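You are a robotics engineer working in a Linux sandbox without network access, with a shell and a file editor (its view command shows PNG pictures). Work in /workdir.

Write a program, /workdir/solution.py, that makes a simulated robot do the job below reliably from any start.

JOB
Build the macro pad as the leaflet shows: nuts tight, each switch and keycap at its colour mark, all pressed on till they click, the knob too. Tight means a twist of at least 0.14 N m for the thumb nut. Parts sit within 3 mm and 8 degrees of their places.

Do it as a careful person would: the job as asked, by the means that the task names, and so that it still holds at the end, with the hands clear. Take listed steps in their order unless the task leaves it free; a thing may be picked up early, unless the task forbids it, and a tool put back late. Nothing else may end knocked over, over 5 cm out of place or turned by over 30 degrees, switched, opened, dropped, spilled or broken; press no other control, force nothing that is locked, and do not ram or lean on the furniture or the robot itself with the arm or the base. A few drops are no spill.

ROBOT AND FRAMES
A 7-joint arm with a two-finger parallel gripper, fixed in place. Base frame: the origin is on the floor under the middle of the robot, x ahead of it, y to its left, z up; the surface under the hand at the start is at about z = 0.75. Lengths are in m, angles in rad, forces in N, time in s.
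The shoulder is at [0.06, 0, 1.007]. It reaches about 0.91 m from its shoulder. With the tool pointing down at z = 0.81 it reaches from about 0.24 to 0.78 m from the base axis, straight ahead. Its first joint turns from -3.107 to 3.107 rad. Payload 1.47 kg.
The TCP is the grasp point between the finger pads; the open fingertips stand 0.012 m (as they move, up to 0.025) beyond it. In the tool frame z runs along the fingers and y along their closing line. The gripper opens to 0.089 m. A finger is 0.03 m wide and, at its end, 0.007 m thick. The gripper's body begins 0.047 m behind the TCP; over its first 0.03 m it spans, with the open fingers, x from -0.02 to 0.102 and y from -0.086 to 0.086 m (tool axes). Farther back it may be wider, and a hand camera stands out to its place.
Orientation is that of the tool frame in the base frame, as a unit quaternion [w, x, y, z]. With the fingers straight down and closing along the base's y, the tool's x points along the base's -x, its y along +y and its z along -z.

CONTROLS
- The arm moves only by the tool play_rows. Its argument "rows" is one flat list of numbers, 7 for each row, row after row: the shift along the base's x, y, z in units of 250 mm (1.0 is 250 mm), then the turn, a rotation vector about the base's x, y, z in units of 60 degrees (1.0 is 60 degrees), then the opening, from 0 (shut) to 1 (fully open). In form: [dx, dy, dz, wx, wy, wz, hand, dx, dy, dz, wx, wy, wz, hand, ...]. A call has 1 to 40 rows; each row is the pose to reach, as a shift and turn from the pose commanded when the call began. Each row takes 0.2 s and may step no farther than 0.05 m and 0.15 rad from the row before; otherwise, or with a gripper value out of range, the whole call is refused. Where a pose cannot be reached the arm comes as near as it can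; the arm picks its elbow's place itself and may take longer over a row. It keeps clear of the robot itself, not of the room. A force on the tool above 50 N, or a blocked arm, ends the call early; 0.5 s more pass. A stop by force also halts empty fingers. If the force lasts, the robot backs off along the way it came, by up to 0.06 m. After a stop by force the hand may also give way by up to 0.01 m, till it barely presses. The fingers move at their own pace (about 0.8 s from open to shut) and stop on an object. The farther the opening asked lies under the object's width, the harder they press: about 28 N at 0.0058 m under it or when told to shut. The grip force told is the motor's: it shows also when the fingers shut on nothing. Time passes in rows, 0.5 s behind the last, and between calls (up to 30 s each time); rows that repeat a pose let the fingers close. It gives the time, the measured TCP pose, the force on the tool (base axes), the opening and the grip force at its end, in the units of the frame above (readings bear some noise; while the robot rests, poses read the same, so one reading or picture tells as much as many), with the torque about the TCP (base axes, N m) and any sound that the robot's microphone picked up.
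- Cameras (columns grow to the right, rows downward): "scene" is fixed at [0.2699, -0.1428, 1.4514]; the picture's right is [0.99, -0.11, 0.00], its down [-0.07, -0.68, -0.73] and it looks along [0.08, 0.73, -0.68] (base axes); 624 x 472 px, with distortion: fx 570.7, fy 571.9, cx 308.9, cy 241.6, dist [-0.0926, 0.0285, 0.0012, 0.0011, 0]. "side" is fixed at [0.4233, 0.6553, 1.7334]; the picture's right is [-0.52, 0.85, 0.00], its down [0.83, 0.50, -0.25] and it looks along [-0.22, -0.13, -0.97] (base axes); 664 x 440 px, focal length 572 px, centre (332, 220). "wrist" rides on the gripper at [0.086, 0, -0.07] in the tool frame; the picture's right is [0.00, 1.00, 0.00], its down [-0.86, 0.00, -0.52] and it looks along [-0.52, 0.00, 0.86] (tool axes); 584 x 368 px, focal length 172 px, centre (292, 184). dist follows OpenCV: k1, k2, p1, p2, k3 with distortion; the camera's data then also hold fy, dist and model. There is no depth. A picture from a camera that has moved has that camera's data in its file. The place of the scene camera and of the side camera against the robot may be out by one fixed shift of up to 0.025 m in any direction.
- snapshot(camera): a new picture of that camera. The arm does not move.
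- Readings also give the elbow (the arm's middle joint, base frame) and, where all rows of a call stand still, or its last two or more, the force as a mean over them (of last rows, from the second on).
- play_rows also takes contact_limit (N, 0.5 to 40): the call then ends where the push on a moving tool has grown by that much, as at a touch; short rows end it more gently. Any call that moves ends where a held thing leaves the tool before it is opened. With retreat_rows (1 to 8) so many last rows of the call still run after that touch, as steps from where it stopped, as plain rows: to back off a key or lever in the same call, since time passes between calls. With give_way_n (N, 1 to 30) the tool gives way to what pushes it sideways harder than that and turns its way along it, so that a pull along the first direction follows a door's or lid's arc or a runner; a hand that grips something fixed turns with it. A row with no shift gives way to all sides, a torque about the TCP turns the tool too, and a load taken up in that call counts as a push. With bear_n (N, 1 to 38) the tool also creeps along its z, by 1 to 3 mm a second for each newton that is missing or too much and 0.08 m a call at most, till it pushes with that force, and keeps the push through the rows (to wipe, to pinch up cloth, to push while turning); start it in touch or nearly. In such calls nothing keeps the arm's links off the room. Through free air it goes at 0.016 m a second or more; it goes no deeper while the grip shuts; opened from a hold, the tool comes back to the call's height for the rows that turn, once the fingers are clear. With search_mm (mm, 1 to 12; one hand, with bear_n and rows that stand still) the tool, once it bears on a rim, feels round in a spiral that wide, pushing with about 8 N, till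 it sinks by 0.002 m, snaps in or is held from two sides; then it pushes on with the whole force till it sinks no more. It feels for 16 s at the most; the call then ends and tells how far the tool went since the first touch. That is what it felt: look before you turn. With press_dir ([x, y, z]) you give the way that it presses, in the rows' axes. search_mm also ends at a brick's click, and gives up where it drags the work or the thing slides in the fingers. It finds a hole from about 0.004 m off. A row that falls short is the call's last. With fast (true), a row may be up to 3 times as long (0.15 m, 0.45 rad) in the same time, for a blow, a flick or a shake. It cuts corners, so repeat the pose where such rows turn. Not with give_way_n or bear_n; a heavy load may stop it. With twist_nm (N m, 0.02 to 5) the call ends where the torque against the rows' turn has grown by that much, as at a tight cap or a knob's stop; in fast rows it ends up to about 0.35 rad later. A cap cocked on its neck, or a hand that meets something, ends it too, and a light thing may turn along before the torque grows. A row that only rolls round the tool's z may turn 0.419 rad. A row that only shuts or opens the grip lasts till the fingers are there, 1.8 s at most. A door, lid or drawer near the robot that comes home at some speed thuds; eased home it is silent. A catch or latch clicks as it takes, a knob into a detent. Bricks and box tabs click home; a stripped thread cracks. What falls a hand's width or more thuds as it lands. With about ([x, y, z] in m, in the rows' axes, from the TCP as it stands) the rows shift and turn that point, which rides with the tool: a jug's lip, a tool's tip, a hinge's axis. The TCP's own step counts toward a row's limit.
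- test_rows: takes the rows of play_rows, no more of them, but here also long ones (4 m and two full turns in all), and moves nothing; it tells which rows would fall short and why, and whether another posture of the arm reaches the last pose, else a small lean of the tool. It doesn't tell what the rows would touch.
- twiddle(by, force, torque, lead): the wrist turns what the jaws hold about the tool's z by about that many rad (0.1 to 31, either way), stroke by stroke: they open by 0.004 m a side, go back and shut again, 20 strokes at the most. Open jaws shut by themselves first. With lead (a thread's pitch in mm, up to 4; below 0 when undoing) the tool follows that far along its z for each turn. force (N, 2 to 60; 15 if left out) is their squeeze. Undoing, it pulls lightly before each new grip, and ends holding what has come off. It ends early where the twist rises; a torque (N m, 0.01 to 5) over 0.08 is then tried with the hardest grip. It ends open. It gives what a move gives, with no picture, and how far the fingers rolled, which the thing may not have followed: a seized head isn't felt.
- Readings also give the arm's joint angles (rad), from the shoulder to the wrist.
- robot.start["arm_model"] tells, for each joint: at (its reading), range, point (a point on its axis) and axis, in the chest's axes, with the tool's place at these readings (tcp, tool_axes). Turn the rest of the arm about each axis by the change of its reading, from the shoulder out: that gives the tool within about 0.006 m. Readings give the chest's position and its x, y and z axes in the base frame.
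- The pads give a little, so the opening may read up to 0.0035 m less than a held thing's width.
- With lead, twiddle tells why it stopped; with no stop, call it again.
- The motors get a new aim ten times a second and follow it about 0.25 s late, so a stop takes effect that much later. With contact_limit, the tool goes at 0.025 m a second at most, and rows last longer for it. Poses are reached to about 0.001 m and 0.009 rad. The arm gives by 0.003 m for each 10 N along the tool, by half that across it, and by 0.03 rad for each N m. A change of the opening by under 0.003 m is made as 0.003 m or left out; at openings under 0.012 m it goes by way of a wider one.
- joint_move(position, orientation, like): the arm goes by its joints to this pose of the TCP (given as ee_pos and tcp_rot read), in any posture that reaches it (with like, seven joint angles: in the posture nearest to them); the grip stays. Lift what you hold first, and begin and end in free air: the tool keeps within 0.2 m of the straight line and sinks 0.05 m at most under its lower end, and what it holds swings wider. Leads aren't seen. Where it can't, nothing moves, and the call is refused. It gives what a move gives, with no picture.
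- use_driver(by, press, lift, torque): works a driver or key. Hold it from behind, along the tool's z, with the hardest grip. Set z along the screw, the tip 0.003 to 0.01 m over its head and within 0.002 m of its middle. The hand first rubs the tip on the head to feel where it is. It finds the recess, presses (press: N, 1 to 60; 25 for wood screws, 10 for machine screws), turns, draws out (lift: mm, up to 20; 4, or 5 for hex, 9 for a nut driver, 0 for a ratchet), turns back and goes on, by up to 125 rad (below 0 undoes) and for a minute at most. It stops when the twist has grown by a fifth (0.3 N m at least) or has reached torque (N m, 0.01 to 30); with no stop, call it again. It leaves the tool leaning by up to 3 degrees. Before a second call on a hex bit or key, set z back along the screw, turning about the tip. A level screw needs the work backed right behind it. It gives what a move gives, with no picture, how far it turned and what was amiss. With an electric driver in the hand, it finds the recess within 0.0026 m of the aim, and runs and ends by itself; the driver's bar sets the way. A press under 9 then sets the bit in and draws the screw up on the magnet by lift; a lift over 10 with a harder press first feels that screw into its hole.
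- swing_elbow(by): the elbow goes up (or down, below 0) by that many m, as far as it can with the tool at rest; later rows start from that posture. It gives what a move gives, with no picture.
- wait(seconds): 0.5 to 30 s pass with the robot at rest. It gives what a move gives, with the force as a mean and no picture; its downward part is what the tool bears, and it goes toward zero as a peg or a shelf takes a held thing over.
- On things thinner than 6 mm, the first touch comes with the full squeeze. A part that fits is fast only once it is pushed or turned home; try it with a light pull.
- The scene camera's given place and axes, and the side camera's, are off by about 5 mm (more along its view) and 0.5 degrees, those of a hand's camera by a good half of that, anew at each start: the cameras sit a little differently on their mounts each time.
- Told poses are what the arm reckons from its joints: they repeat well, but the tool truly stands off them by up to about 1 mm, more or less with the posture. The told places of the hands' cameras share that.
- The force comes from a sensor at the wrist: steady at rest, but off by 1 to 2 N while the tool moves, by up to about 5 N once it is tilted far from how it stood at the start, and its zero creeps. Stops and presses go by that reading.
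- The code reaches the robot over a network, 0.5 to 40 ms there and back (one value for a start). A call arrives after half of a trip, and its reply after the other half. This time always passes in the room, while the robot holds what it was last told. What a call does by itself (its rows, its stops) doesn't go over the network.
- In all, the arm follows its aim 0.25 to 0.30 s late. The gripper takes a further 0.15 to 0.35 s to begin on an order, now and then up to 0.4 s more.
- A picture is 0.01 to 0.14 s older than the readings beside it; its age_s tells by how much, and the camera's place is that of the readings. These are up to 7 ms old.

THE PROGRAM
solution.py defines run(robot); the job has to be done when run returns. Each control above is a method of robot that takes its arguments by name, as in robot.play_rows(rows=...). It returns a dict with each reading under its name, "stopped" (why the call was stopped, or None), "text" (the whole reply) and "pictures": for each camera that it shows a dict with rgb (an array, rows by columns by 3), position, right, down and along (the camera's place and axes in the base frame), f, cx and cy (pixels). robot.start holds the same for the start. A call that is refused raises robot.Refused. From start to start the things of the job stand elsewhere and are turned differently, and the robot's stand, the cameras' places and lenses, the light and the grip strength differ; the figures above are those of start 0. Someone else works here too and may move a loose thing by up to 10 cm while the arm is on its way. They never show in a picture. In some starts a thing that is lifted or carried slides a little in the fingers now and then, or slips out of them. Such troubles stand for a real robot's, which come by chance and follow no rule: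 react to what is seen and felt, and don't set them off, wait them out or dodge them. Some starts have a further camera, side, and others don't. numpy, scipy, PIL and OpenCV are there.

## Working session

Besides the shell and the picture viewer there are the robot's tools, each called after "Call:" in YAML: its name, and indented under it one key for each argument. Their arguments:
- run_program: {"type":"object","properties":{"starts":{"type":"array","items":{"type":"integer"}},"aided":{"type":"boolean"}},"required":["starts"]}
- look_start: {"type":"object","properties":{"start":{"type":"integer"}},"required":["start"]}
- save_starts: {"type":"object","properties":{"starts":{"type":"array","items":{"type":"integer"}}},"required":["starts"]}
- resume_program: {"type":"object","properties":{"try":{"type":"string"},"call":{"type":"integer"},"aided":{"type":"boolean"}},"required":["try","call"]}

Start 0 reads:
time: 0.0
ee_pos: [0.2102, 0.4648, 1.0216]
tcp_rot: [0.0, -0.001, 1.0, 0.0]
contact_force: [0.0, 0.0, 0.0]
torque: [0.0, 0.0, 0.0]
opening: 0.0889
gripper_force: 0.1
joint angles: [1.21, 0.035, 0.049, 1.843, -0.002, 1.265, -1.883]
elbow: [0.08, 0.059, 1.298]
chest position: [-0.0001, 0.0002, 1.007]
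chest axes: [[1.0, 0.0004, 0.0], [-0.0004, 1.0, 0.0], [0.0, 0.0, 1.0]]
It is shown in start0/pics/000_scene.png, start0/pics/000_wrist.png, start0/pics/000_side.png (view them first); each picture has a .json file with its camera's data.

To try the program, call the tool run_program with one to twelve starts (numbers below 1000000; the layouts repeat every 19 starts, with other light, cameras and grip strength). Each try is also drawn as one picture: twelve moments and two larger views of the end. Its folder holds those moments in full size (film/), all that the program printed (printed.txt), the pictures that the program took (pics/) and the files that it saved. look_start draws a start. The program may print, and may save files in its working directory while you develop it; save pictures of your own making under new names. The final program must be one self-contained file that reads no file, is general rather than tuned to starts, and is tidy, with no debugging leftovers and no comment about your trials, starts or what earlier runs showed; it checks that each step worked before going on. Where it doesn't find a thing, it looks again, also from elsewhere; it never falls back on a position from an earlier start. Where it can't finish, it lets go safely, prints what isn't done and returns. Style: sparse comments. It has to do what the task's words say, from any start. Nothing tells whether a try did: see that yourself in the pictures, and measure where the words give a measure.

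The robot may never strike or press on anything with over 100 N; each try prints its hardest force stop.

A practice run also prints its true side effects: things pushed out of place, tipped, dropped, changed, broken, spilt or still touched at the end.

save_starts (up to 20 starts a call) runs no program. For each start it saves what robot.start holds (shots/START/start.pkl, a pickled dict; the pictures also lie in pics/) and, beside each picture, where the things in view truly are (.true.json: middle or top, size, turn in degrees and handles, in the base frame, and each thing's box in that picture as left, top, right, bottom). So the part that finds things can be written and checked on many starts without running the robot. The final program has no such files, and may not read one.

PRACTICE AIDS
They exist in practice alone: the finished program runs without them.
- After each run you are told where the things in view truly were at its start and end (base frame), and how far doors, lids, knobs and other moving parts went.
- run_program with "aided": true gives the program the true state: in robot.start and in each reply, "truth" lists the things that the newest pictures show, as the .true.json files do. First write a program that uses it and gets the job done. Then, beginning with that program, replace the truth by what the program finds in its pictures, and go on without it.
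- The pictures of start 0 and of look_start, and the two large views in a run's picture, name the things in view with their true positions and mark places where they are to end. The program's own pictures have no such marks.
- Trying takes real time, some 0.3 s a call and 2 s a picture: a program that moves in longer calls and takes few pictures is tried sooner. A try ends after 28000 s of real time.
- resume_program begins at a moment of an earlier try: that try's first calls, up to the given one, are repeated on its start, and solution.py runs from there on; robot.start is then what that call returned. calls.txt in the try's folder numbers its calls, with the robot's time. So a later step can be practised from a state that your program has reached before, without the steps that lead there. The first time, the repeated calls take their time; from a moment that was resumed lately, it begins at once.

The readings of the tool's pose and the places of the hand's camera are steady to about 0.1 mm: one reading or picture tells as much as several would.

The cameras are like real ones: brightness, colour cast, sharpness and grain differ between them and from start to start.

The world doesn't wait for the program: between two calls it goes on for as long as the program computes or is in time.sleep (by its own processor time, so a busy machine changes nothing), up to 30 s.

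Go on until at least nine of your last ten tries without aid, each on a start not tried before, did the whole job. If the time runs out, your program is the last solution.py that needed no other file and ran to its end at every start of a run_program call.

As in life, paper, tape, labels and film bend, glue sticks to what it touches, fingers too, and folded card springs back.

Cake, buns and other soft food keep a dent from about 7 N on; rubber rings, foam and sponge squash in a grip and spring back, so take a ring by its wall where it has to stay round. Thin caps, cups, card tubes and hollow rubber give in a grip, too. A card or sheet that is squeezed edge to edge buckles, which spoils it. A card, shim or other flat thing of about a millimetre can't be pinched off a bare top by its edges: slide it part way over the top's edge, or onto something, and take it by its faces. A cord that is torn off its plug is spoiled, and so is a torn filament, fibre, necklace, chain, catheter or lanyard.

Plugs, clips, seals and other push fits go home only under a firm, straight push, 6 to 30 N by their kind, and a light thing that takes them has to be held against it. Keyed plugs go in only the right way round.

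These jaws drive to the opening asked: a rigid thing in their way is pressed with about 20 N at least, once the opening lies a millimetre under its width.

```bash
cd /workdir; ls -laR . | head -50; for f in start0/pics/*.json; do echo $f; cat $f; echo; done; nproc; free -g; python3 -c "import cv2, scipy, numpy; print(cv2.__version__, scipy.__version__, numpy.__version__)"; pip list 2>/dev/null
```

```text
.:
total 16
drwxr-xr-x  4 agent agent 4096 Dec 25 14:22 .
drwxr-xr-x 22 root  root  4096 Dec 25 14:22 ..
drwxr-xr-x  2 agent agent 4096 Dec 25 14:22 pics
drwxr-xr-x  3 agent agent 4096 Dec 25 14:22 start0

./pics:
total 8
drwxr-xr-x 2 agent agent 4096 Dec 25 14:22 .
drwxr-xr-x 4 agent agent 4096 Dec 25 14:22 ..

./start0:
total 12
drwxr-xr-x 3 agent agent 4096 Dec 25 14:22 .
drwxr-xr-x 4 agent agent 4096 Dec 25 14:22 ..
drwxr-xr-x 2 agent agent 4096 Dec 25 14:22 pics

./start0/pics:
total 1356
drwxr-xr-x 2 agent agent   4096 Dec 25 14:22 .
drwxr-xr-x 3 agent agent   4096 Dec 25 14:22 ..
-rw-r--r-- 1 agent agent    277 Jan  1  1970 000_scene.json
-rw-r--r-- 1 agent agent 473894 Jan  1  1970 000_scene.png
-rw-r--r-- 1 agent agent    197 Jan  1  1970 000_side.json
-rw-r--r-- 1 agent agent 529629 Jan  1  1970 000_side.png
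-rw-r--r-- 1 agent agent    196 Jan  1  1970 000_wrist.json
-rw-r--r-- 1 agent agent 357980 Jan  1  1970 000_wrist.png
start0/pics/000_scene.json
{"position": [0.2699, -0.1428, 1.4514], "right": [0.9944, -0.1053, 0.0], "down": [-0.0717, -0.6768, -0.7327], "along": [0.0772, 0.7286, -0.6806], "f": 570.7, "cx": 308.9, "cy": 241.6, "fy": 571.9, "dist": [-0.0926, 0.0285, 0.0012, 0.0011, 0], "model": "radial", "age_s": 0.041}
start0/pics/000_side.json
{"position": [0.4233, 0.6553, 1.7334], "right": [-0.5193, 0.8546, 0.0], "down": [0.8265, 0.5023, -0.2542], "along": [-0.2172, -0.132, -0.9671], "f": 572.4, "cx": 332.0, "cy": 220.0, "age_s": 0.024}
start0/pics/000_wrist.json
{"position": [0.1238, 0.4653, 1.0905], "right": [-0.0008, 1.0, -0.0001], "down": [0.8555, 0.0007, 0.5177], "along": [0.5177, 0.0003, -0.8555], "f": 171.8, "cx": 292.0, "cy": 184.0, "age_s": 0.037}
2
               total        used        free      shared  buff/cache   available
Mem:               3           0           3           0           0           3
Swap:              0           0           0
4.12.0 1.16.1 2.3.5
```

View /workdir/start0/pics/000_scene.png

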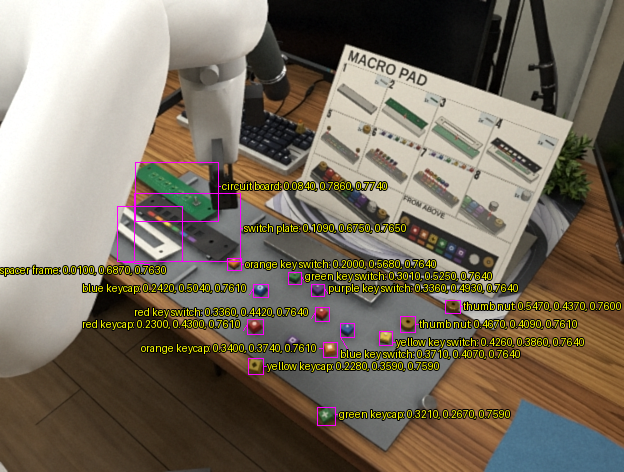

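View /workdir/start0/pics/000_wrist.png

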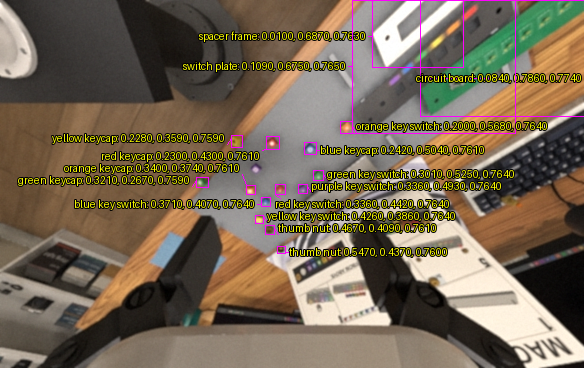

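View /workdir/start0/pics/000_side.png

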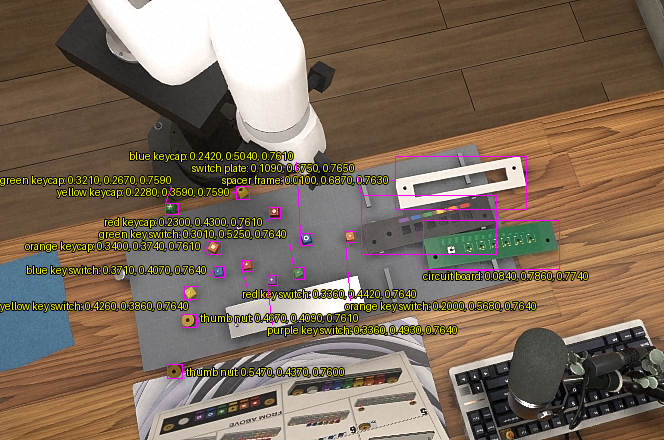

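Call:
save_starts:
  starts: [0,1,2,3,4,5,6,7,8,9,10,11,12,13,14,15,16,17,18]

```text
shots/0: start.pkl, pics/000_scene.true.json, pics/000_wrist.true.json, pics/000_side.true.json
shots/1: start.pkl, pics/000_scene.true.json, pics/000_wrist.true.json, pics/000_side.true.json
shots/2: start.pkl, pics/000_scene.true.json, pics/000_wrist.true.json, pics/000_side.true.json
shots/3: start.pkl, pics/000_scene.true.json, pics/000_wrist.true.json, pics/000_side.true.json
shots/4: start.pkl, pics/000_scene.true.json, pics/000_wrist.true.json, pics/000_side.true.json
shots/5: start.pkl, pics/000_scene.true.json, pics/000_wrist.true.json, pics/000_side.true.json
shots/6: start.pkl, pics/000_scene.true.json, pics/000_wrist.true.json, pics/000_side.true.json
shots/7: start.pkl, pics/000_scene.true.json, pics/000_wrist.true.json, pics/000_side.true.json
shots/8: start.pkl, pics/000_scene.true.json, pics/000_wrist.true.json, pics/000_side.true.json
shots/9: start.pkl, pics/000_scene.true.json, pics/000_wrist.true.json, pics/000_side.true.json
shots/10: start.pkl, pics/000_scene.true.json, pics/000_wrist.true.json, pics/000_side.true.json
shots/11: start.pkl, pics/000_scene.true.json, pics/000_wrist.true.json, pics/000_side.true.json
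shots/12: start.pkl, pics/000_scene.true.json, pics/000_wrist.true.json, pics/000_side.true.json
shots/13: start.pkl, pics/000_scene.true.json, pics/000_wrist.true.json, pics/000_side.true.json
shots/14: start.pkl, pics/000_scene.true.json, pics/000_wrist.true.json, pics/000_side.true.json
shots/15: start.pkl, pics/000_scene.true.json, pics/000_wrist.true.json, pics/000_side.true.json
shots/16: start.pkl, pics/000_scene.true.json, pics/000_wrist.true.json, pics/000_side.true.json
shots/17: start.pkl, pics/000_scene.true.json, pics/000_wrist.true.json, pics/000_side.true.json
shots/18: start.pkl, pics/000_scene.true.json, pics/000_wrist.true.json, pics/000_side.true.json
```

```bash
cd /workdir; ls -la shots/0 shots/0/pics; cat shots/0/pics/000_side.true.json; echo; python3 -c "
import pickle
s=pickle.load(open('shots/0/start.pkl','rb'))
for k,v in s.items():
    if k=='pictures':
        for c,p in v.items(): print(c,{a:(b if a!='rgb' else b.shape) for a,b in p.items()})
    else: print(k,v)
"
```

```text
shots/0:
total 2364
drwxr-xr-x  3 agent agent    4096 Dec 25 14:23 .
drwxr-xr-x 21 agent agent    4096 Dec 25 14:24 ..
drwxr-xr-x  2 agent agent    4096 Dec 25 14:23 pics
-rw-r--r--  1 agent agent 2407977 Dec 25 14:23 start.pkl

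shots/0/pics:
total 1316
drwxr-xr-x 2 agent agent   4096 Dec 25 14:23 .
drwxr-xr-x 3 agent agent   4096 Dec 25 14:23 ..
-rw-r--r-- 1 agent agent    277 Jan  1  1970 000_scene.json
-rw-r--r-- 1 agent agent 456258 Jan  1  1970 000_scene.png
-rw-r--r-- 1 agent agent   2823 Jan  1  1970 000_scene.true.json
-rw-r--r-- 1 agent agent    197 Jan  1  1970 000_side.json
-rw-r--r-- 1 agent agent 509107 Jan  1  1970 000_side.png
-rw-r--r-- 1 agent agent   2823 Jan  1  1970 000_side.true.json
-rw-r--r-- 1 agent agent    196 Jan  1  1970 000_wrist.json
-rw-r--r-- 1 agent agent 340263 Jan  1  1970 000_wrist.png
-rw-r--r-- 1 agent agent   2816 Jan  1  1970 000_wrist.true.json
{"time_s": 0.0, "things": [{"name": "circuit board", "centre": [0.084, 0.786, 0.774], "size": [0.232, 0.054, 0.019], "yaw": -50.0, "tilt": 2, "foot_top_z": [0.761, 0.786], "box": [423, 220, 559, 269]}, {"name": "spacer frame", "centre": [0.01, 0.687, 0.763], "size": [0.232, 0.054, 0.004], "yaw": 132.0, "tilt": 12, "foot_top_z": [0.756, 0.771], "box": [395, 156, 526, 209]}, {"name": "switch plate", "centre": [0.109, 0.675, 0.765], "size": [0.232, 0.054, 0.002], "yaw": -45.0, "tilt": 0, "foot_top_z": [0.764, 0.766], "box": [361, 195, 496, 254]}, {"name": "thumb nut", "centre": [0.467, 0.409, 0.761], "size": [0.022, 0.022, 0.011], "yaw": 160.0, "tilt": 0, "foot_top_z": [0.756, 0.767], "box": [181, 314, 196, 327]}, {"name": "thumb nut", "centre": [0.547, 0.437, 0.76], "size": [0.022, 0.022, 0.011], "yaw": 124.0, "tilt": 6, "foot_top_z": [0.753, 0.767], "box": [167, 364, 182, 378]}, {"name": "red key switch", "centre": [0.336, 0.442, 0.764], "size": [0.016, 0.016, 0.016], "yaw": -45.0, "tilt": 0, "foot_top_z": [0.756, 0.772], "box": [242, 260, 253, 271]}, {"name": "orange key switch", "centre": [0.2, 0.568, 0.764], "size":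 [0.016, 0.016, 0.016], "yaw": 44.0, "tilt": 0, "foot_top_z": [0.756, 0.772], "box": [345, 231, 355, 242]}, {"name": "yellow key switch", "centre": [0.426, 0.386, 0.764], "size": [0.016, 0.016, 0.016], "yaw": 155.0, "tilt": 0, "foot_top_z": [0.756, 0.772], "box": [184, 286, 197, 299]}, {"name": "green key switch", "centre": [0.301, 0.525, 0.764], "size": [0.016, 0.016, 0.016], "yaw": 54.0, "tilt": 0, "foot_top_z": [0.756, 0.772], "box": [293, 267, 304, 279]}, {"name": "blue key switch", "centre": [0.371, 0.407, 0.764], "size": [0.016, 0.016, 0.016], "yaw": -45.0, "tilt": 0, "foot_top_z": [0.756, 0.772], "box": [213, 266, 224, 277]}, {"name": "purple key switch", "centre": [0.336, 0.493, 0.764], "size": [0.016, 0.016, 0.016], "yaw": 35.0, "tilt": 0, "foot_top_z": [0.756, 0.772], "box": [267, 275, 277, 285]}, {"name": "red keycap", "centre": [0.23, 0.43, 0.761], "size": [0.018, 0.018, 0.011], "yaw": -146.0, "tilt": 0, "foot_top_z": [0.756, 0.767], "box": [269, 207, 280, 218]}, {"name": "orange keycap", "centre": [0.34, 0.374, 0.761], "size": [0.018, 0.018, 0.011], "yaw": -175.0, "tilt": 0, "foot_top_z": [0.756, 0.767], "box": [207, 241, 221, 254]}, {"name": "yellow keycap", "centre": [0.228, 0.359, 0.759], "size": [0.018, 0.018, 0.011], "yaw": 158.0, "tilt": 25, "foot_top_z": [0.75, 0.768], "box": [236, 186, 249, 199]}, {"name": "green keycap", "centre": [0.321, 0.267, 0.759], "size": [0.018, 0.018, 0.011], "yaw": -67.0, "tilt": 17, "foot_top_z": [0.75, 0.768], "box": [165, 203, 178, 214]}, {"name": "blue keycap", "centre": [0.242, 0.504, 0.761], "size": [0.018, 0.018, 0.011], "yaw": -131.0, "tilt": 0, "foot_top_z": [0.756, 0.767], "box": [300, 233, 313, 245]}]}
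stopped None
text time: 0.0
ee_pos: [0.2102, 0.4648, 1.0216]
tcp_rot: [0.0, -0.001, 1.0, 0.0]
contact_force: [0.0, 0.0, 0.0]
torque: [0.0, 0.0, 0.0]
opening: 0.0889
gripper_force: 0.1
joint angles: [1.21, 0.035, 0.049, 1.843, -0.002, 1.265, -1.883]
elbow: [0.08, 0.059, 1.298]
chest position: [-0.0001, 0.0002, 1.007]
chest axes: [[1.0, 0.0004, 0.0], [-0.0004, 1.0, 0.0], [0.0, 0.0, 1.0]]
time 0.0
ee_pos [0.2102, 0.4648, 1.0216]
tcp_rot [0.0, -0.001, 1.0, 0.0]
contact_force [0.0, 0.0, 0.0]
torque [0.0, 0.0, 0.0]
opening 0.0889
gripper_force 0.1
joint angles [1.21, 0.035, 0.049, 1.843, -0.002, 1.265, -1.883]
elbow [0.08, 0.059, 1.298]
chest position [-0.0001, 0.0002, 1.007]
chest axes [[1.0, 0.0004, 0.0], [-0.0004, 1.0, 0.0], [0.0, 0.0, 1.0]]
scene {'position': array([ 0.2699, -0.1428,  1.4514]), 'right': array([ 0.9944, -0.1053,  0.    ]), 'down': array([-0.0717, -0.6768, -0.7327]), 'along': array([ 0.0772,  0.7286, -0.6806]), 'f': 570.7, 'cx': 308.9, 'cy': 241.6, 'fy': 571.9, 'dist': array([-0.0926,  0.0285,  0.0012,  0.0011,  0.    ]), 'model': 'radial', 'age_s': 0.041, 'rgb': (472, 624, 3)}
wrist {'position': array([0.1238, 0.4653, 1.0905]), 'right': array([-8.e-04,  1.e+00, -1.e-04]), 'down': array([8.555e-01, 7.000e-04, 5.177e-01]), 'along': array([ 5.177e-01,  3.000e-04, -8.555e-01]), 'f': 171.8, 'cx': 292.0, 'cy': 184.0, 'age_s': 0.037, 'rgb': (368, 584, 3)}
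side {'position': array([0.4233, 0.6553, 1.7334]), 'right': array([-0.5193,  0.8546,  0.    ]), 'down': array([ 0.8265,  0.5023, -0.2542]), 'along': array([-0.2172, -0.132 , -0.9671]), 'f': 572.4, 'cx': 332.0, 'cy': 220.0, 'age_s': 0.024, 'rgb': (440, 664, 3)}
arm_model {'at': [1.20951, 0.03438, 0.04922, 1.84324, -0.00192, 1.26449, -1.88286], 'range': [[-3.05433, 3.05433], [-2.02458, 2.05949], [-3.05433, 3.05433], [-0.05236, 3.15905], [-3.05433, 3.05433], [-1.65806, 3.10669], [-3.05433, 3.05433]], 'point': [[0.06, 0.0, 0.0], [0.06, 0.0, 0.0], [0.0636, 0.0094, 0.2928], [0.0797, 0.0594, 0.291], [0.1871, 0.3924, 0.2615], [0.1871, 0.3924, 0.2615], [0.2103, 0.4647, 0.1644]], 'axis': [[0.0, 0.0, 1.0], [-0.9355, 0.3534, 0.0], [0.0122, 0.0322, 0.9994], [-0.9517, 0.307, 0.0017], [0.2922, 0.9074, -0.302], [-0.9519, 0.3065, -0.0002], [0.0, -0.0005, -1.0]], 'slides': [False, False, False, False, False, False, False], 'tcp': [0.2103, 0.4646, 0.0146], 'tool_axes': [[-1.0, -0.0006, 0.0], [-0.0006, 1.0, -0.0005], [0.0, -0.0005, -1.0]]}
```

```bash
cd /workdir; mkdir -p v; python3 -c "
from PIL import Image
for c in ['scene','side','wrist']:
    im=Image.open(f'shots/0/pics/000_{c}.png'); im.resize((im.width*2,im.height*2),Image.LANCZOS).save(f'v/{c}0.png')
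im=Image.open('shots/0/pics/000_scene.png').crop((280,30,600,310)); im.resize((im.width*4,im.height*4),Image.LANCZOS).save('v/leaf0.png')
"
```

```text
(no output)
```

View /workdir/v/leaf0.png

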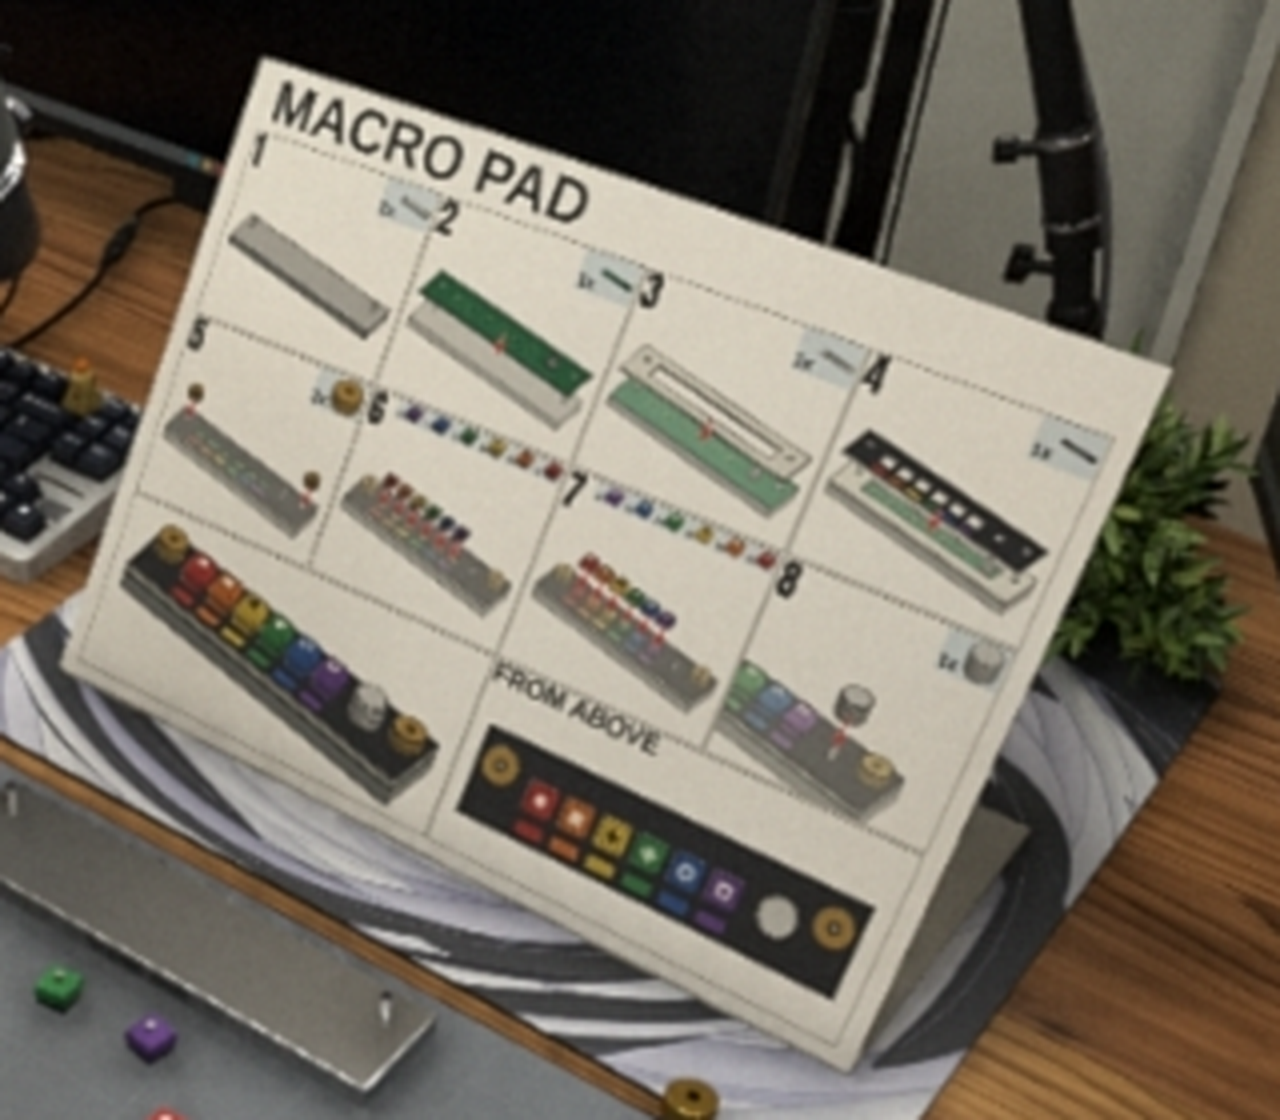

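View /workdir/v/side0.png

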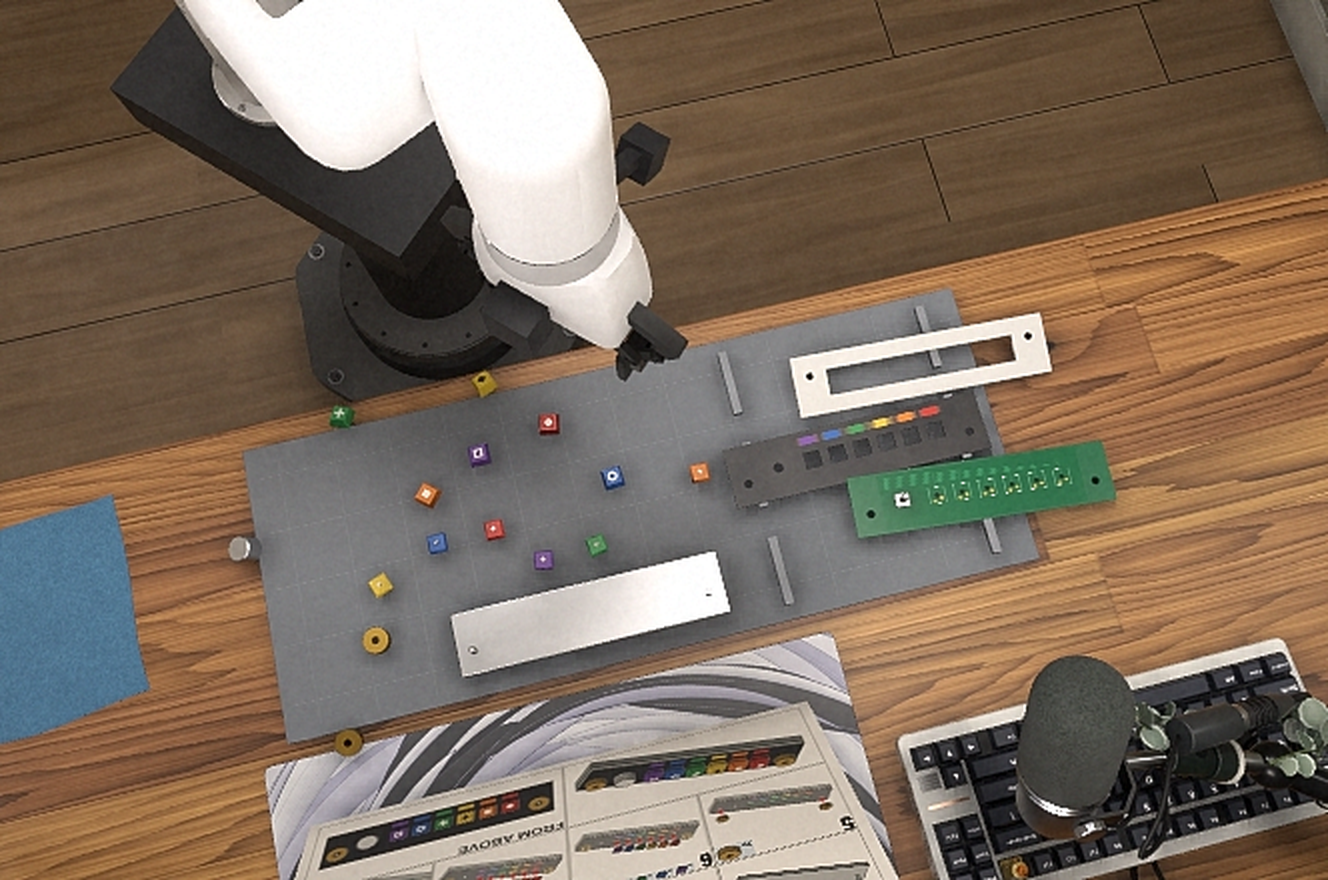

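View /workdir/v/scene0.png

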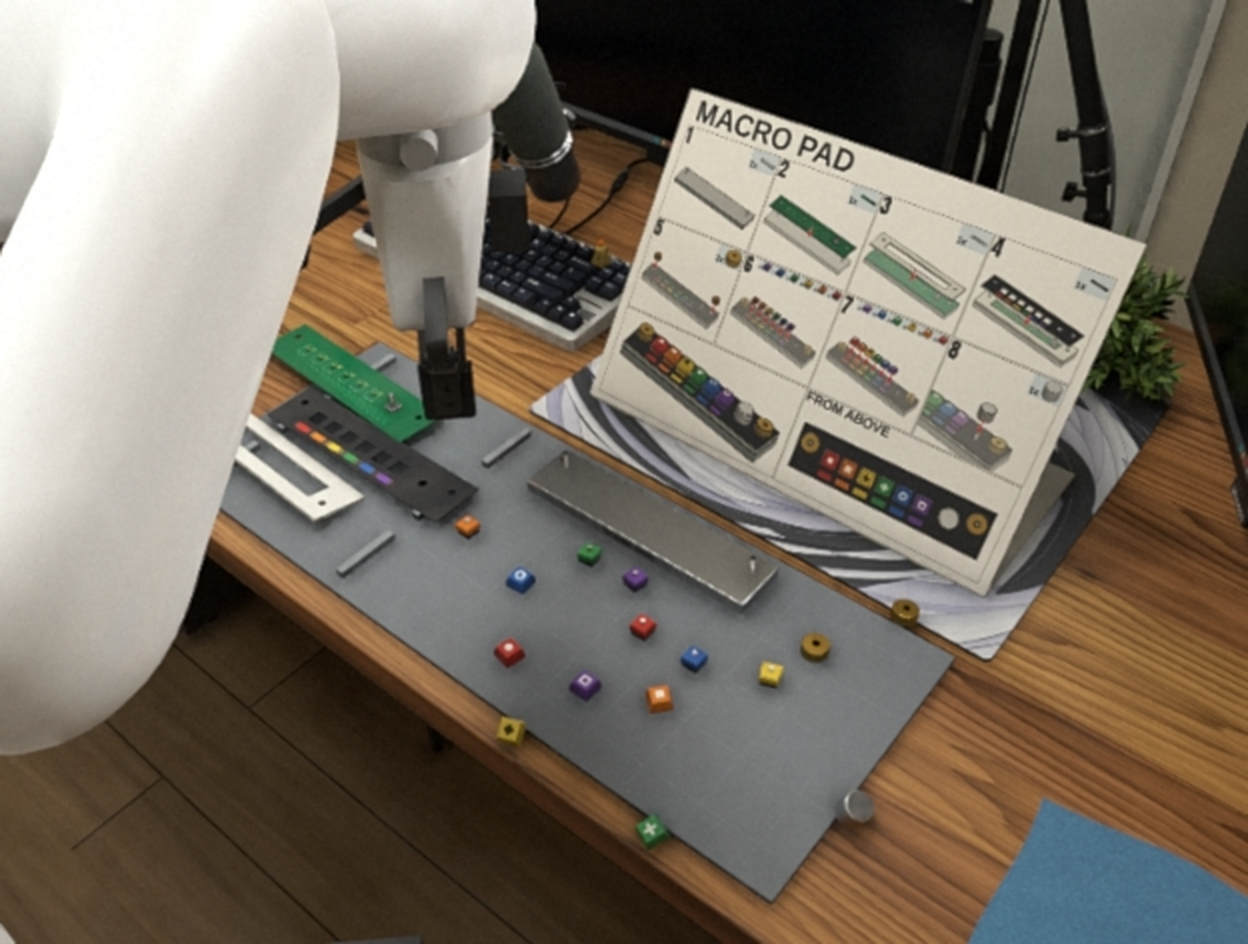

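```bash
cd /workdir; python3 -c "
from PIL import Image, ImageDraw
import os
for c in ['scene','side','wrist']:
  for g in range(4):
    ids=list(range(19))[g*6:g*6+6]
    if not ids: continue
    M=Image.new('RGB',(3*670,2*480))
    for k,i in enumerate(ids):
        p=f'shots/{i}/pics/000_{c}.png'
        if os.path.exists(p):
            im=Image.open(p); ImageDraw.Draw(im).text((5,5),f'{i} {im.size}',fill=(255,0,255)); M.paste(im,((k%3)*670,(k//3)*480))
    M.save(f'v/m_{c}{g}.png')
"
python3 -c "
import json,pickle
for i in range(19):
    s=pickle.load(open(f'/workdir/shots/{i}/start.pkl','rb'))
    print(i,s['ee_pos'],s['tcp_rot'],s['joint angles'],s['chest position'],s['opening'])
    for c,p in s['pictures'].items(): print('    ',c,p['position'],p['along'],p['f'],p['rgb'].shape,p.get('dist'))
"
```

```text
0 [0.2102, 0.4648, 1.0216] [0.0, -0.001, 1.0, 0.0] [1.21, 0.035, 0.049, 1.843, -0.002, 1.265, -1.883] [-0.0001, 0.0002, 1.007] 0.0889
     scene [ 0.2699 -0.1428  1.4514] [ 0.0772  0.7286 -0.6806] 570.7 (472, 624, 3) [-0.0926  0.0285  0.0012  0.0011  0.    ]
     wrist [0.1238 0.4653 1.0905] [ 5.177e-01  3.000e-04 -8.555e-01] 171.8 (368, 584, 3) None
     side [0.4233 0.6553 1.7334] [-0.2172 -0.132  -0.9671] 572.4 (440, 664, 3) None
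1 [0.1097, 0.4358, 1.0398] [0.001, 0.0, 1.0, -0.001] [1.428, -0.136, 0.028, 1.981, 0.003, 1.299, -1.688] [-0.0, -0.0001, 1.0072] 0.0888
     scene [ 0.4959 -0.0441  1.6066] [-0.0786  0.566  -0.8207] 534.5 (472, 624, 3) [-0.0926  0.0285  0.0012  0.0011  0.    ]
     wrist [0.0228 0.4358 1.1089] [ 0.5177 -0.0021 -0.8556] 171.8 (368, 584, 3) None
     side [ 0.4716 -0.3598  1.1155] [-0.0548  0.9599 -0.275 ] 604.4 (440, 664, 3) None
2 [0.1076, 0.4445, 1.0631] [0.0, -0.001, 1.0, 0.0] [1.428, -0.11, 0.035, 1.887, 0.003, 1.365, -1.682] [0.0, -0.0001, 1.0071] 0.0887
     scene [ 0.7347 -0.1564  1.1538] [-0.5892  0.7307 -0.3448] 490.6 (472, 624, 3) [-0.0926  0.0285  0.0012  0.0011  0.    ]
     wrist [0.0208 0.4438 1.1319] [ 0.5172  0.0023 -0.8559] 171.8 (368, 584, 3) None
     side [0.1094 0.1458 2.083 ] [ 0.1346  0.264  -0.9551] 604.4 (440, 664, 3) None
3 [0.4336, 0.3111, 1.0512] [-0.002, 0.0, 1.0, -0.001] [0.656, 0.024, 0.038, 1.77, 0.0, 1.351, -2.447] [0.0, -0.0, 1.0071] 0.0887
     scene [ 0.5475 -0.2081  1.369 ] [-0.3862  0.7027 -0.5975] 513.5 (472, 624, 3) [-0.0926  0.0285  0.0012  0.0011  0.    ]
     wrist [0.3469 0.3112 1.1206] [ 5.159e-01 -8.000e-04 -8.567e-01] 171.8 (368, 584, 3) None
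     side [0.0392 0.2963 1.7819] [ 0.1064  0.12   -0.987 ] 562.3 (440, 664, 3) None
4 [0.3623, 0.3005, 1.0181] [0.0, -0.001, 1.0, 0.0] [0.773, -0.173, 0.009, 2.08, 0.002, 1.234, -2.361] [-0.0001, 0.0002, 1.007] 0.0888
     scene [ 0.6432 -0.2547  1.3196] [-0.3215  0.7637 -0.5598] 541.2 (472, 624, 3) [-0.0926  0.0285  0.0012  0.0011  0.    ]
     wrist [0.2758 0.2998 1.0868] [ 0.5167 -0.0016 -0.8562] 171.8 (368, 584, 3) None
     side [0.3977 0.5657 1.73  ] [-0.0315 -0.2001 -0.9793] 604.4 (440, 664, 3) None
5 [0.4593, -0.057, 0.9986] [0.0, -0.002, 1.0, 0.0] [1.328, 1.126, -2.047, 2.112, 0.942, 1.703, 2.201] [-0.0, -0.0, 1.0071] 0.0888
     scene [0.4195 0.0374 1.7129] [ 0.0299  0.3835 -0.9231] 564.0 (472, 624, 3) [-0.0926  0.0285  0.0012  0.0011  0.    ]
     wrist [ 0.3729 -0.057   1.0675] [ 0.5182  0.0009 -0.8553] 171.8 (368, 584, 3) None
     side [0.3401 0.6514 1.7121] [ 0.1079 -0.285  -0.9524] 488.6 (440, 664, 3) None
6 [0.0907, 0.362, 1.0525] [0.0, 0.0, 1.0, 0.001] [1.47, -0.394, 0.014, 2.183, 0.005, 1.353, -1.662] [-0.0001, 0.0001, 1.0072] 0.0888
     scene [ 0.4679 -0.274   1.51  ] [-0.0556  0.7028 -0.7092] 560.7 (472, 624, 3) [-0.0926  0.0285  0.0012  0.0011  0.    ]
     wrist [0.0045 0.3622 1.1214] [ 0.5167  0.     -0.8562] 171.8 (368, 584, 3) None
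     side [0.1973 0.2352 1.7744] [ 0.2083  0.1317 -0.9691] 551.6 (440, 664, 3) None
7 [0.0299, 0.3766, 1.0637] [0.0, 0.0, 1.0, 0.0] [1.628, -0.344, 0.019, 2.108, 0.007, 1.377, -1.497] [-0.0002, -0.0001, 1.007] 0.0888
     scene [ 0.3704 -0.2879  1.4224] [-0.028   0.778  -0.6277] 555.5 (472, 624, 3) [-0.0926  0.0285  0.0012  0.0011  0.    ]
     wrist [-0.0569  0.3763  1.1328] [ 5.160e-01  6.000e-04 -8.566e-01] 171.8 (368, 584, 3) None
     side [0.0766 0.2559 1.731 ] [ 0.345   0.1495 -0.9266] 604.4 (440, 664, 3) None
8 [0.3663, 0.1381, 1.0895] [-0.001, 0.001, 1.0, 0.001] [1.194, -0.592, -0.552, 2.131, -0.295, 1.532, -2.405] [-0.0002, -0.0001, 1.0071] 0.0888
     scene [ 0.3212 -0.4719  1.3546] [ 0.2811  0.767  -0.5768] 517.6 (472, 624, 3) [-0.0926  0.0285  0.0012  0.0011  0.    ]
     wrist [0.2798 0.1385 1.1585] [ 5.160e-01  8.000e-04 -8.566e-01] 171.8 (368, 584, 3) None
     side [0.3679 0.3814 1.7463] [ 0.226  -0.2361 -0.9451] 507.9 (440, 664, 3) None
9 [0.186, 0.4798, 1.0543] [0.0, 0.0, 1.0, 0.001] [1.304, 0.056, 0.01, 1.726, 0.0, 1.36, -1.827] [0.0001, -0.0001, 1.007] 0.0888
     scene [ 0.4506 -0.1426  1.4327] [-0.1292  0.7713 -0.6232] 558.2 (472, 624, 3) [-0.0926  0.0285  0.0012  0.0011  0.    ]
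     wrist [0.0995 0.4792 1.1236] [ 0.5166  0.001  -0.8562] 171.8 (368, 584, 3) None
     side [0.4907 0.5564 1.7506] [-0.2117 -0.0392 -0.9766] 493.4 (440, 664, 3) None
10 [0.4302, 0.3152, 1.0486] [0.0, 0.0, 1.0, -0.001] [0.67, 0.024, 0.037, 1.778, -0.002, 1.34, -2.435] [0.0002, -0.0, 1.007] 0.0888
     scene [-0.331   0.8365  1.0999] [ 0.8254 -0.49   -0.2804] 554.1 (472, 624, 3) [-0.0926  0.0285  0.0012  0.0011  0.    ]
     wrist [0.3443 0.3158 1.1179] [ 5.168e-01 -7.000e-04 -8.561e-01] 171.8 (368, 584, 3) None
     side [0.569  0.6126 1.6995] [-0.2051 -0.2267 -0.9521] 597.9 (440, 664, 3) None
11 [-0.0027, 0.4425, 1.0744] [-0.001, -0.001, 1.0, 0.001] [1.707, -0.112, 0.003, 1.857, 0.002, 1.395, -1.431] [-0.0002, 0.0, 1.007] 0.0889
     scene [ 0.6161 -0.1479  1.4309] [-0.352   0.6627 -0.6609] 541.4 (472, 624, 3) [-0.0926  0.0285  0.0012  0.0011  0.    ]
     wrist [-0.0886  0.4423  1.1431] [ 0.517   0.0025 -0.856 ] 171.8 (368, 584, 3) None
     side [0.1813 0.1309 1.7099] [ 0.1483  0.2599 -0.9542] 504.0 (440, 664, 3) None
12 [0.3887, 0.2053, 1.0885] [0.001, -0.001, 1.0, 0.0] [1.028, -0.335, -0.386, 2.004, -0.126, 1.45, -2.466] [0.0001, 0.0001, 1.0071] 0.0889
     scene [ 0.6243 -0.2804  1.3684] [-0.271   0.7646 -0.5848] 582.3 (472, 624, 3) [-0.0926  0.0285  0.0012  0.0011  0.    ]
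     wrist [0.3025 0.2058 1.1573] [ 5.194e-01  2.000e-04 -8.546e-01] 171.8 (368, 584, 3) None
     side [0.1372 0.2152 1.7516] [ 0.2243  0.1858 -0.9566] 588.7 (440, 664, 3) None
13 [0.2837, 0.3519, 1.0289] [0.0, -0.001, 1.0, 0.0] [1.005, -0.206, -0.002, 2.082, 0.0, 1.267, -2.138] [0.0, -0.0002, 1.007] 0.0888
     scene [0.2486 0.331  1.7554] [ 0.1233  0.2026 -0.9715] 575.3 (472, 624, 3) [-0.0926  0.0285  0.0012  0.0011  0.    ]
     wrist [0.197  0.3524 1.098 ] [ 5.180e-01 -2.000e-04 -8.554e-01] 171.8 (368, 584, 3) None
     side [-0.3611  0.6008  1.4585] [ 0.7352 -0.1004 -0.6704] 500.1 (440, 664, 3) None
14 [0.3296, 0.2914, 1.0129] [0.0, -0.001, 1.0, 0.0] [0.796, -0.269, 0.024, 2.187, 0.007, 1.223, -2.325] [0.0001, 0.0001, 1.007] 0.0888
     scene [ 0.3805 -0.2906  1.4773] [-0.031   0.7063 -0.7072] 557.1 (472, 624, 3) [-0.0926  0.0285  0.0012  0.0011  0.    ]
     wrist [0.2439 0.2912 1.0818] [ 0.5157 -0.001  -0.8568] 171.8 (368, 584, 3) None
     side [-0.0093  0.2716  1.7475] [ 0.3602  0.169  -0.9174] 604.4 (440, 664, 3) None
15 [0.191, 0.4564, 1.0666] [0.0, 0.0, 1.0, 0.0] [1.279, -0.017, 0.012, 1.775, 0.0, 1.384, -1.85] [-0.0001, -0.0002, 1.0068] 0.0887
     scene [ 0.4675 -0.3453  1.4014] [-0.1298  0.7692 -0.6257] 546.7 (472, 624, 3) [-0.0926  0.0285  0.0012  0.0011  0.    ]
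     wrist [0.105  0.4557 1.1355] [ 5.172e-01  6.000e-04 -8.559e-01] 171.8 (368, 584, 3) None
     side [0.131  0.1591 1.7412] [ 0.2312  0.2183 -0.9481] 604.4 (440, 664, 3) None
16 [0.426, 0.3219, 1.0586] [0.0, 0.0, 1.0, 0.0] [0.688, 0.026, 0.035, 1.747, 0.0, 1.367, -2.419] [0.0, 0.0001, 1.0071] 0.0888
     scene [-0.462   0.6288  1.4963] [ 0.6906 -0.1842 -0.6994] 503.9 (472, 624, 3) [-0.0926  0.0285  0.0012  0.0011  0.    ]
     wrist [0.3393 0.3221 1.1272] [ 0.5161  0.0011 -0.8565] 171.8 (368, 584, 3) None
     side [-0.0538  0.2891  1.7369] [ 0.2597  0.1963 -0.9455] 561.7 (440, 664, 3) None
17 [0.2178, 0.409, 1.0972] [0.0, 0.0, 1.0, 0.0] [1.19, -0.133, 0.01, 1.813, 0.002, 1.461, -1.941] [0.0001, -0.0001, 1.0069] 0.0888
     scene [-0.4301  0.3403  1.3652] [ 0.8062  0.0261 -0.5911] 522.1 (472, 624, 3) [-0.0926  0.0285  0.0012  0.0011  0.    ]
     wrist [0.1321 0.4086 1.1661] [ 5.166e-01  7.000e-04 -8.562e-01] 171.8 (368, 584, 3) None
     side [0.1926 0.0881 1.7169] [ 0.1284  0.2928 -0.9475] 604.4 (440, 664, 3) None
18 [0.0925, 0.4687, 1.0084] [0.0, -0.001, 1.0, 0.001] [1.497, -0.024, 0.005, 1.95, 0.0, 1.215, -1.641] [-0.0001, 0.0, 1.007] 0.0888
     scene [ 0.4545 -0.173   1.3546] [-0.0893  0.8334 -0.5454] 584.1 (472, 624, 3) [-0.0926  0.0285  0.0012  0.0011  0.    ]
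     wrist [0.0066 0.4678 1.0771] [ 0.5174  0.0035 -0.8557] 171.8 (368, 584, 3) None
     side [0.0568 0.3945 1.7324] [ 0.3096  0.2011 -0.9293] 604.4 (440, 664, 3) None
```

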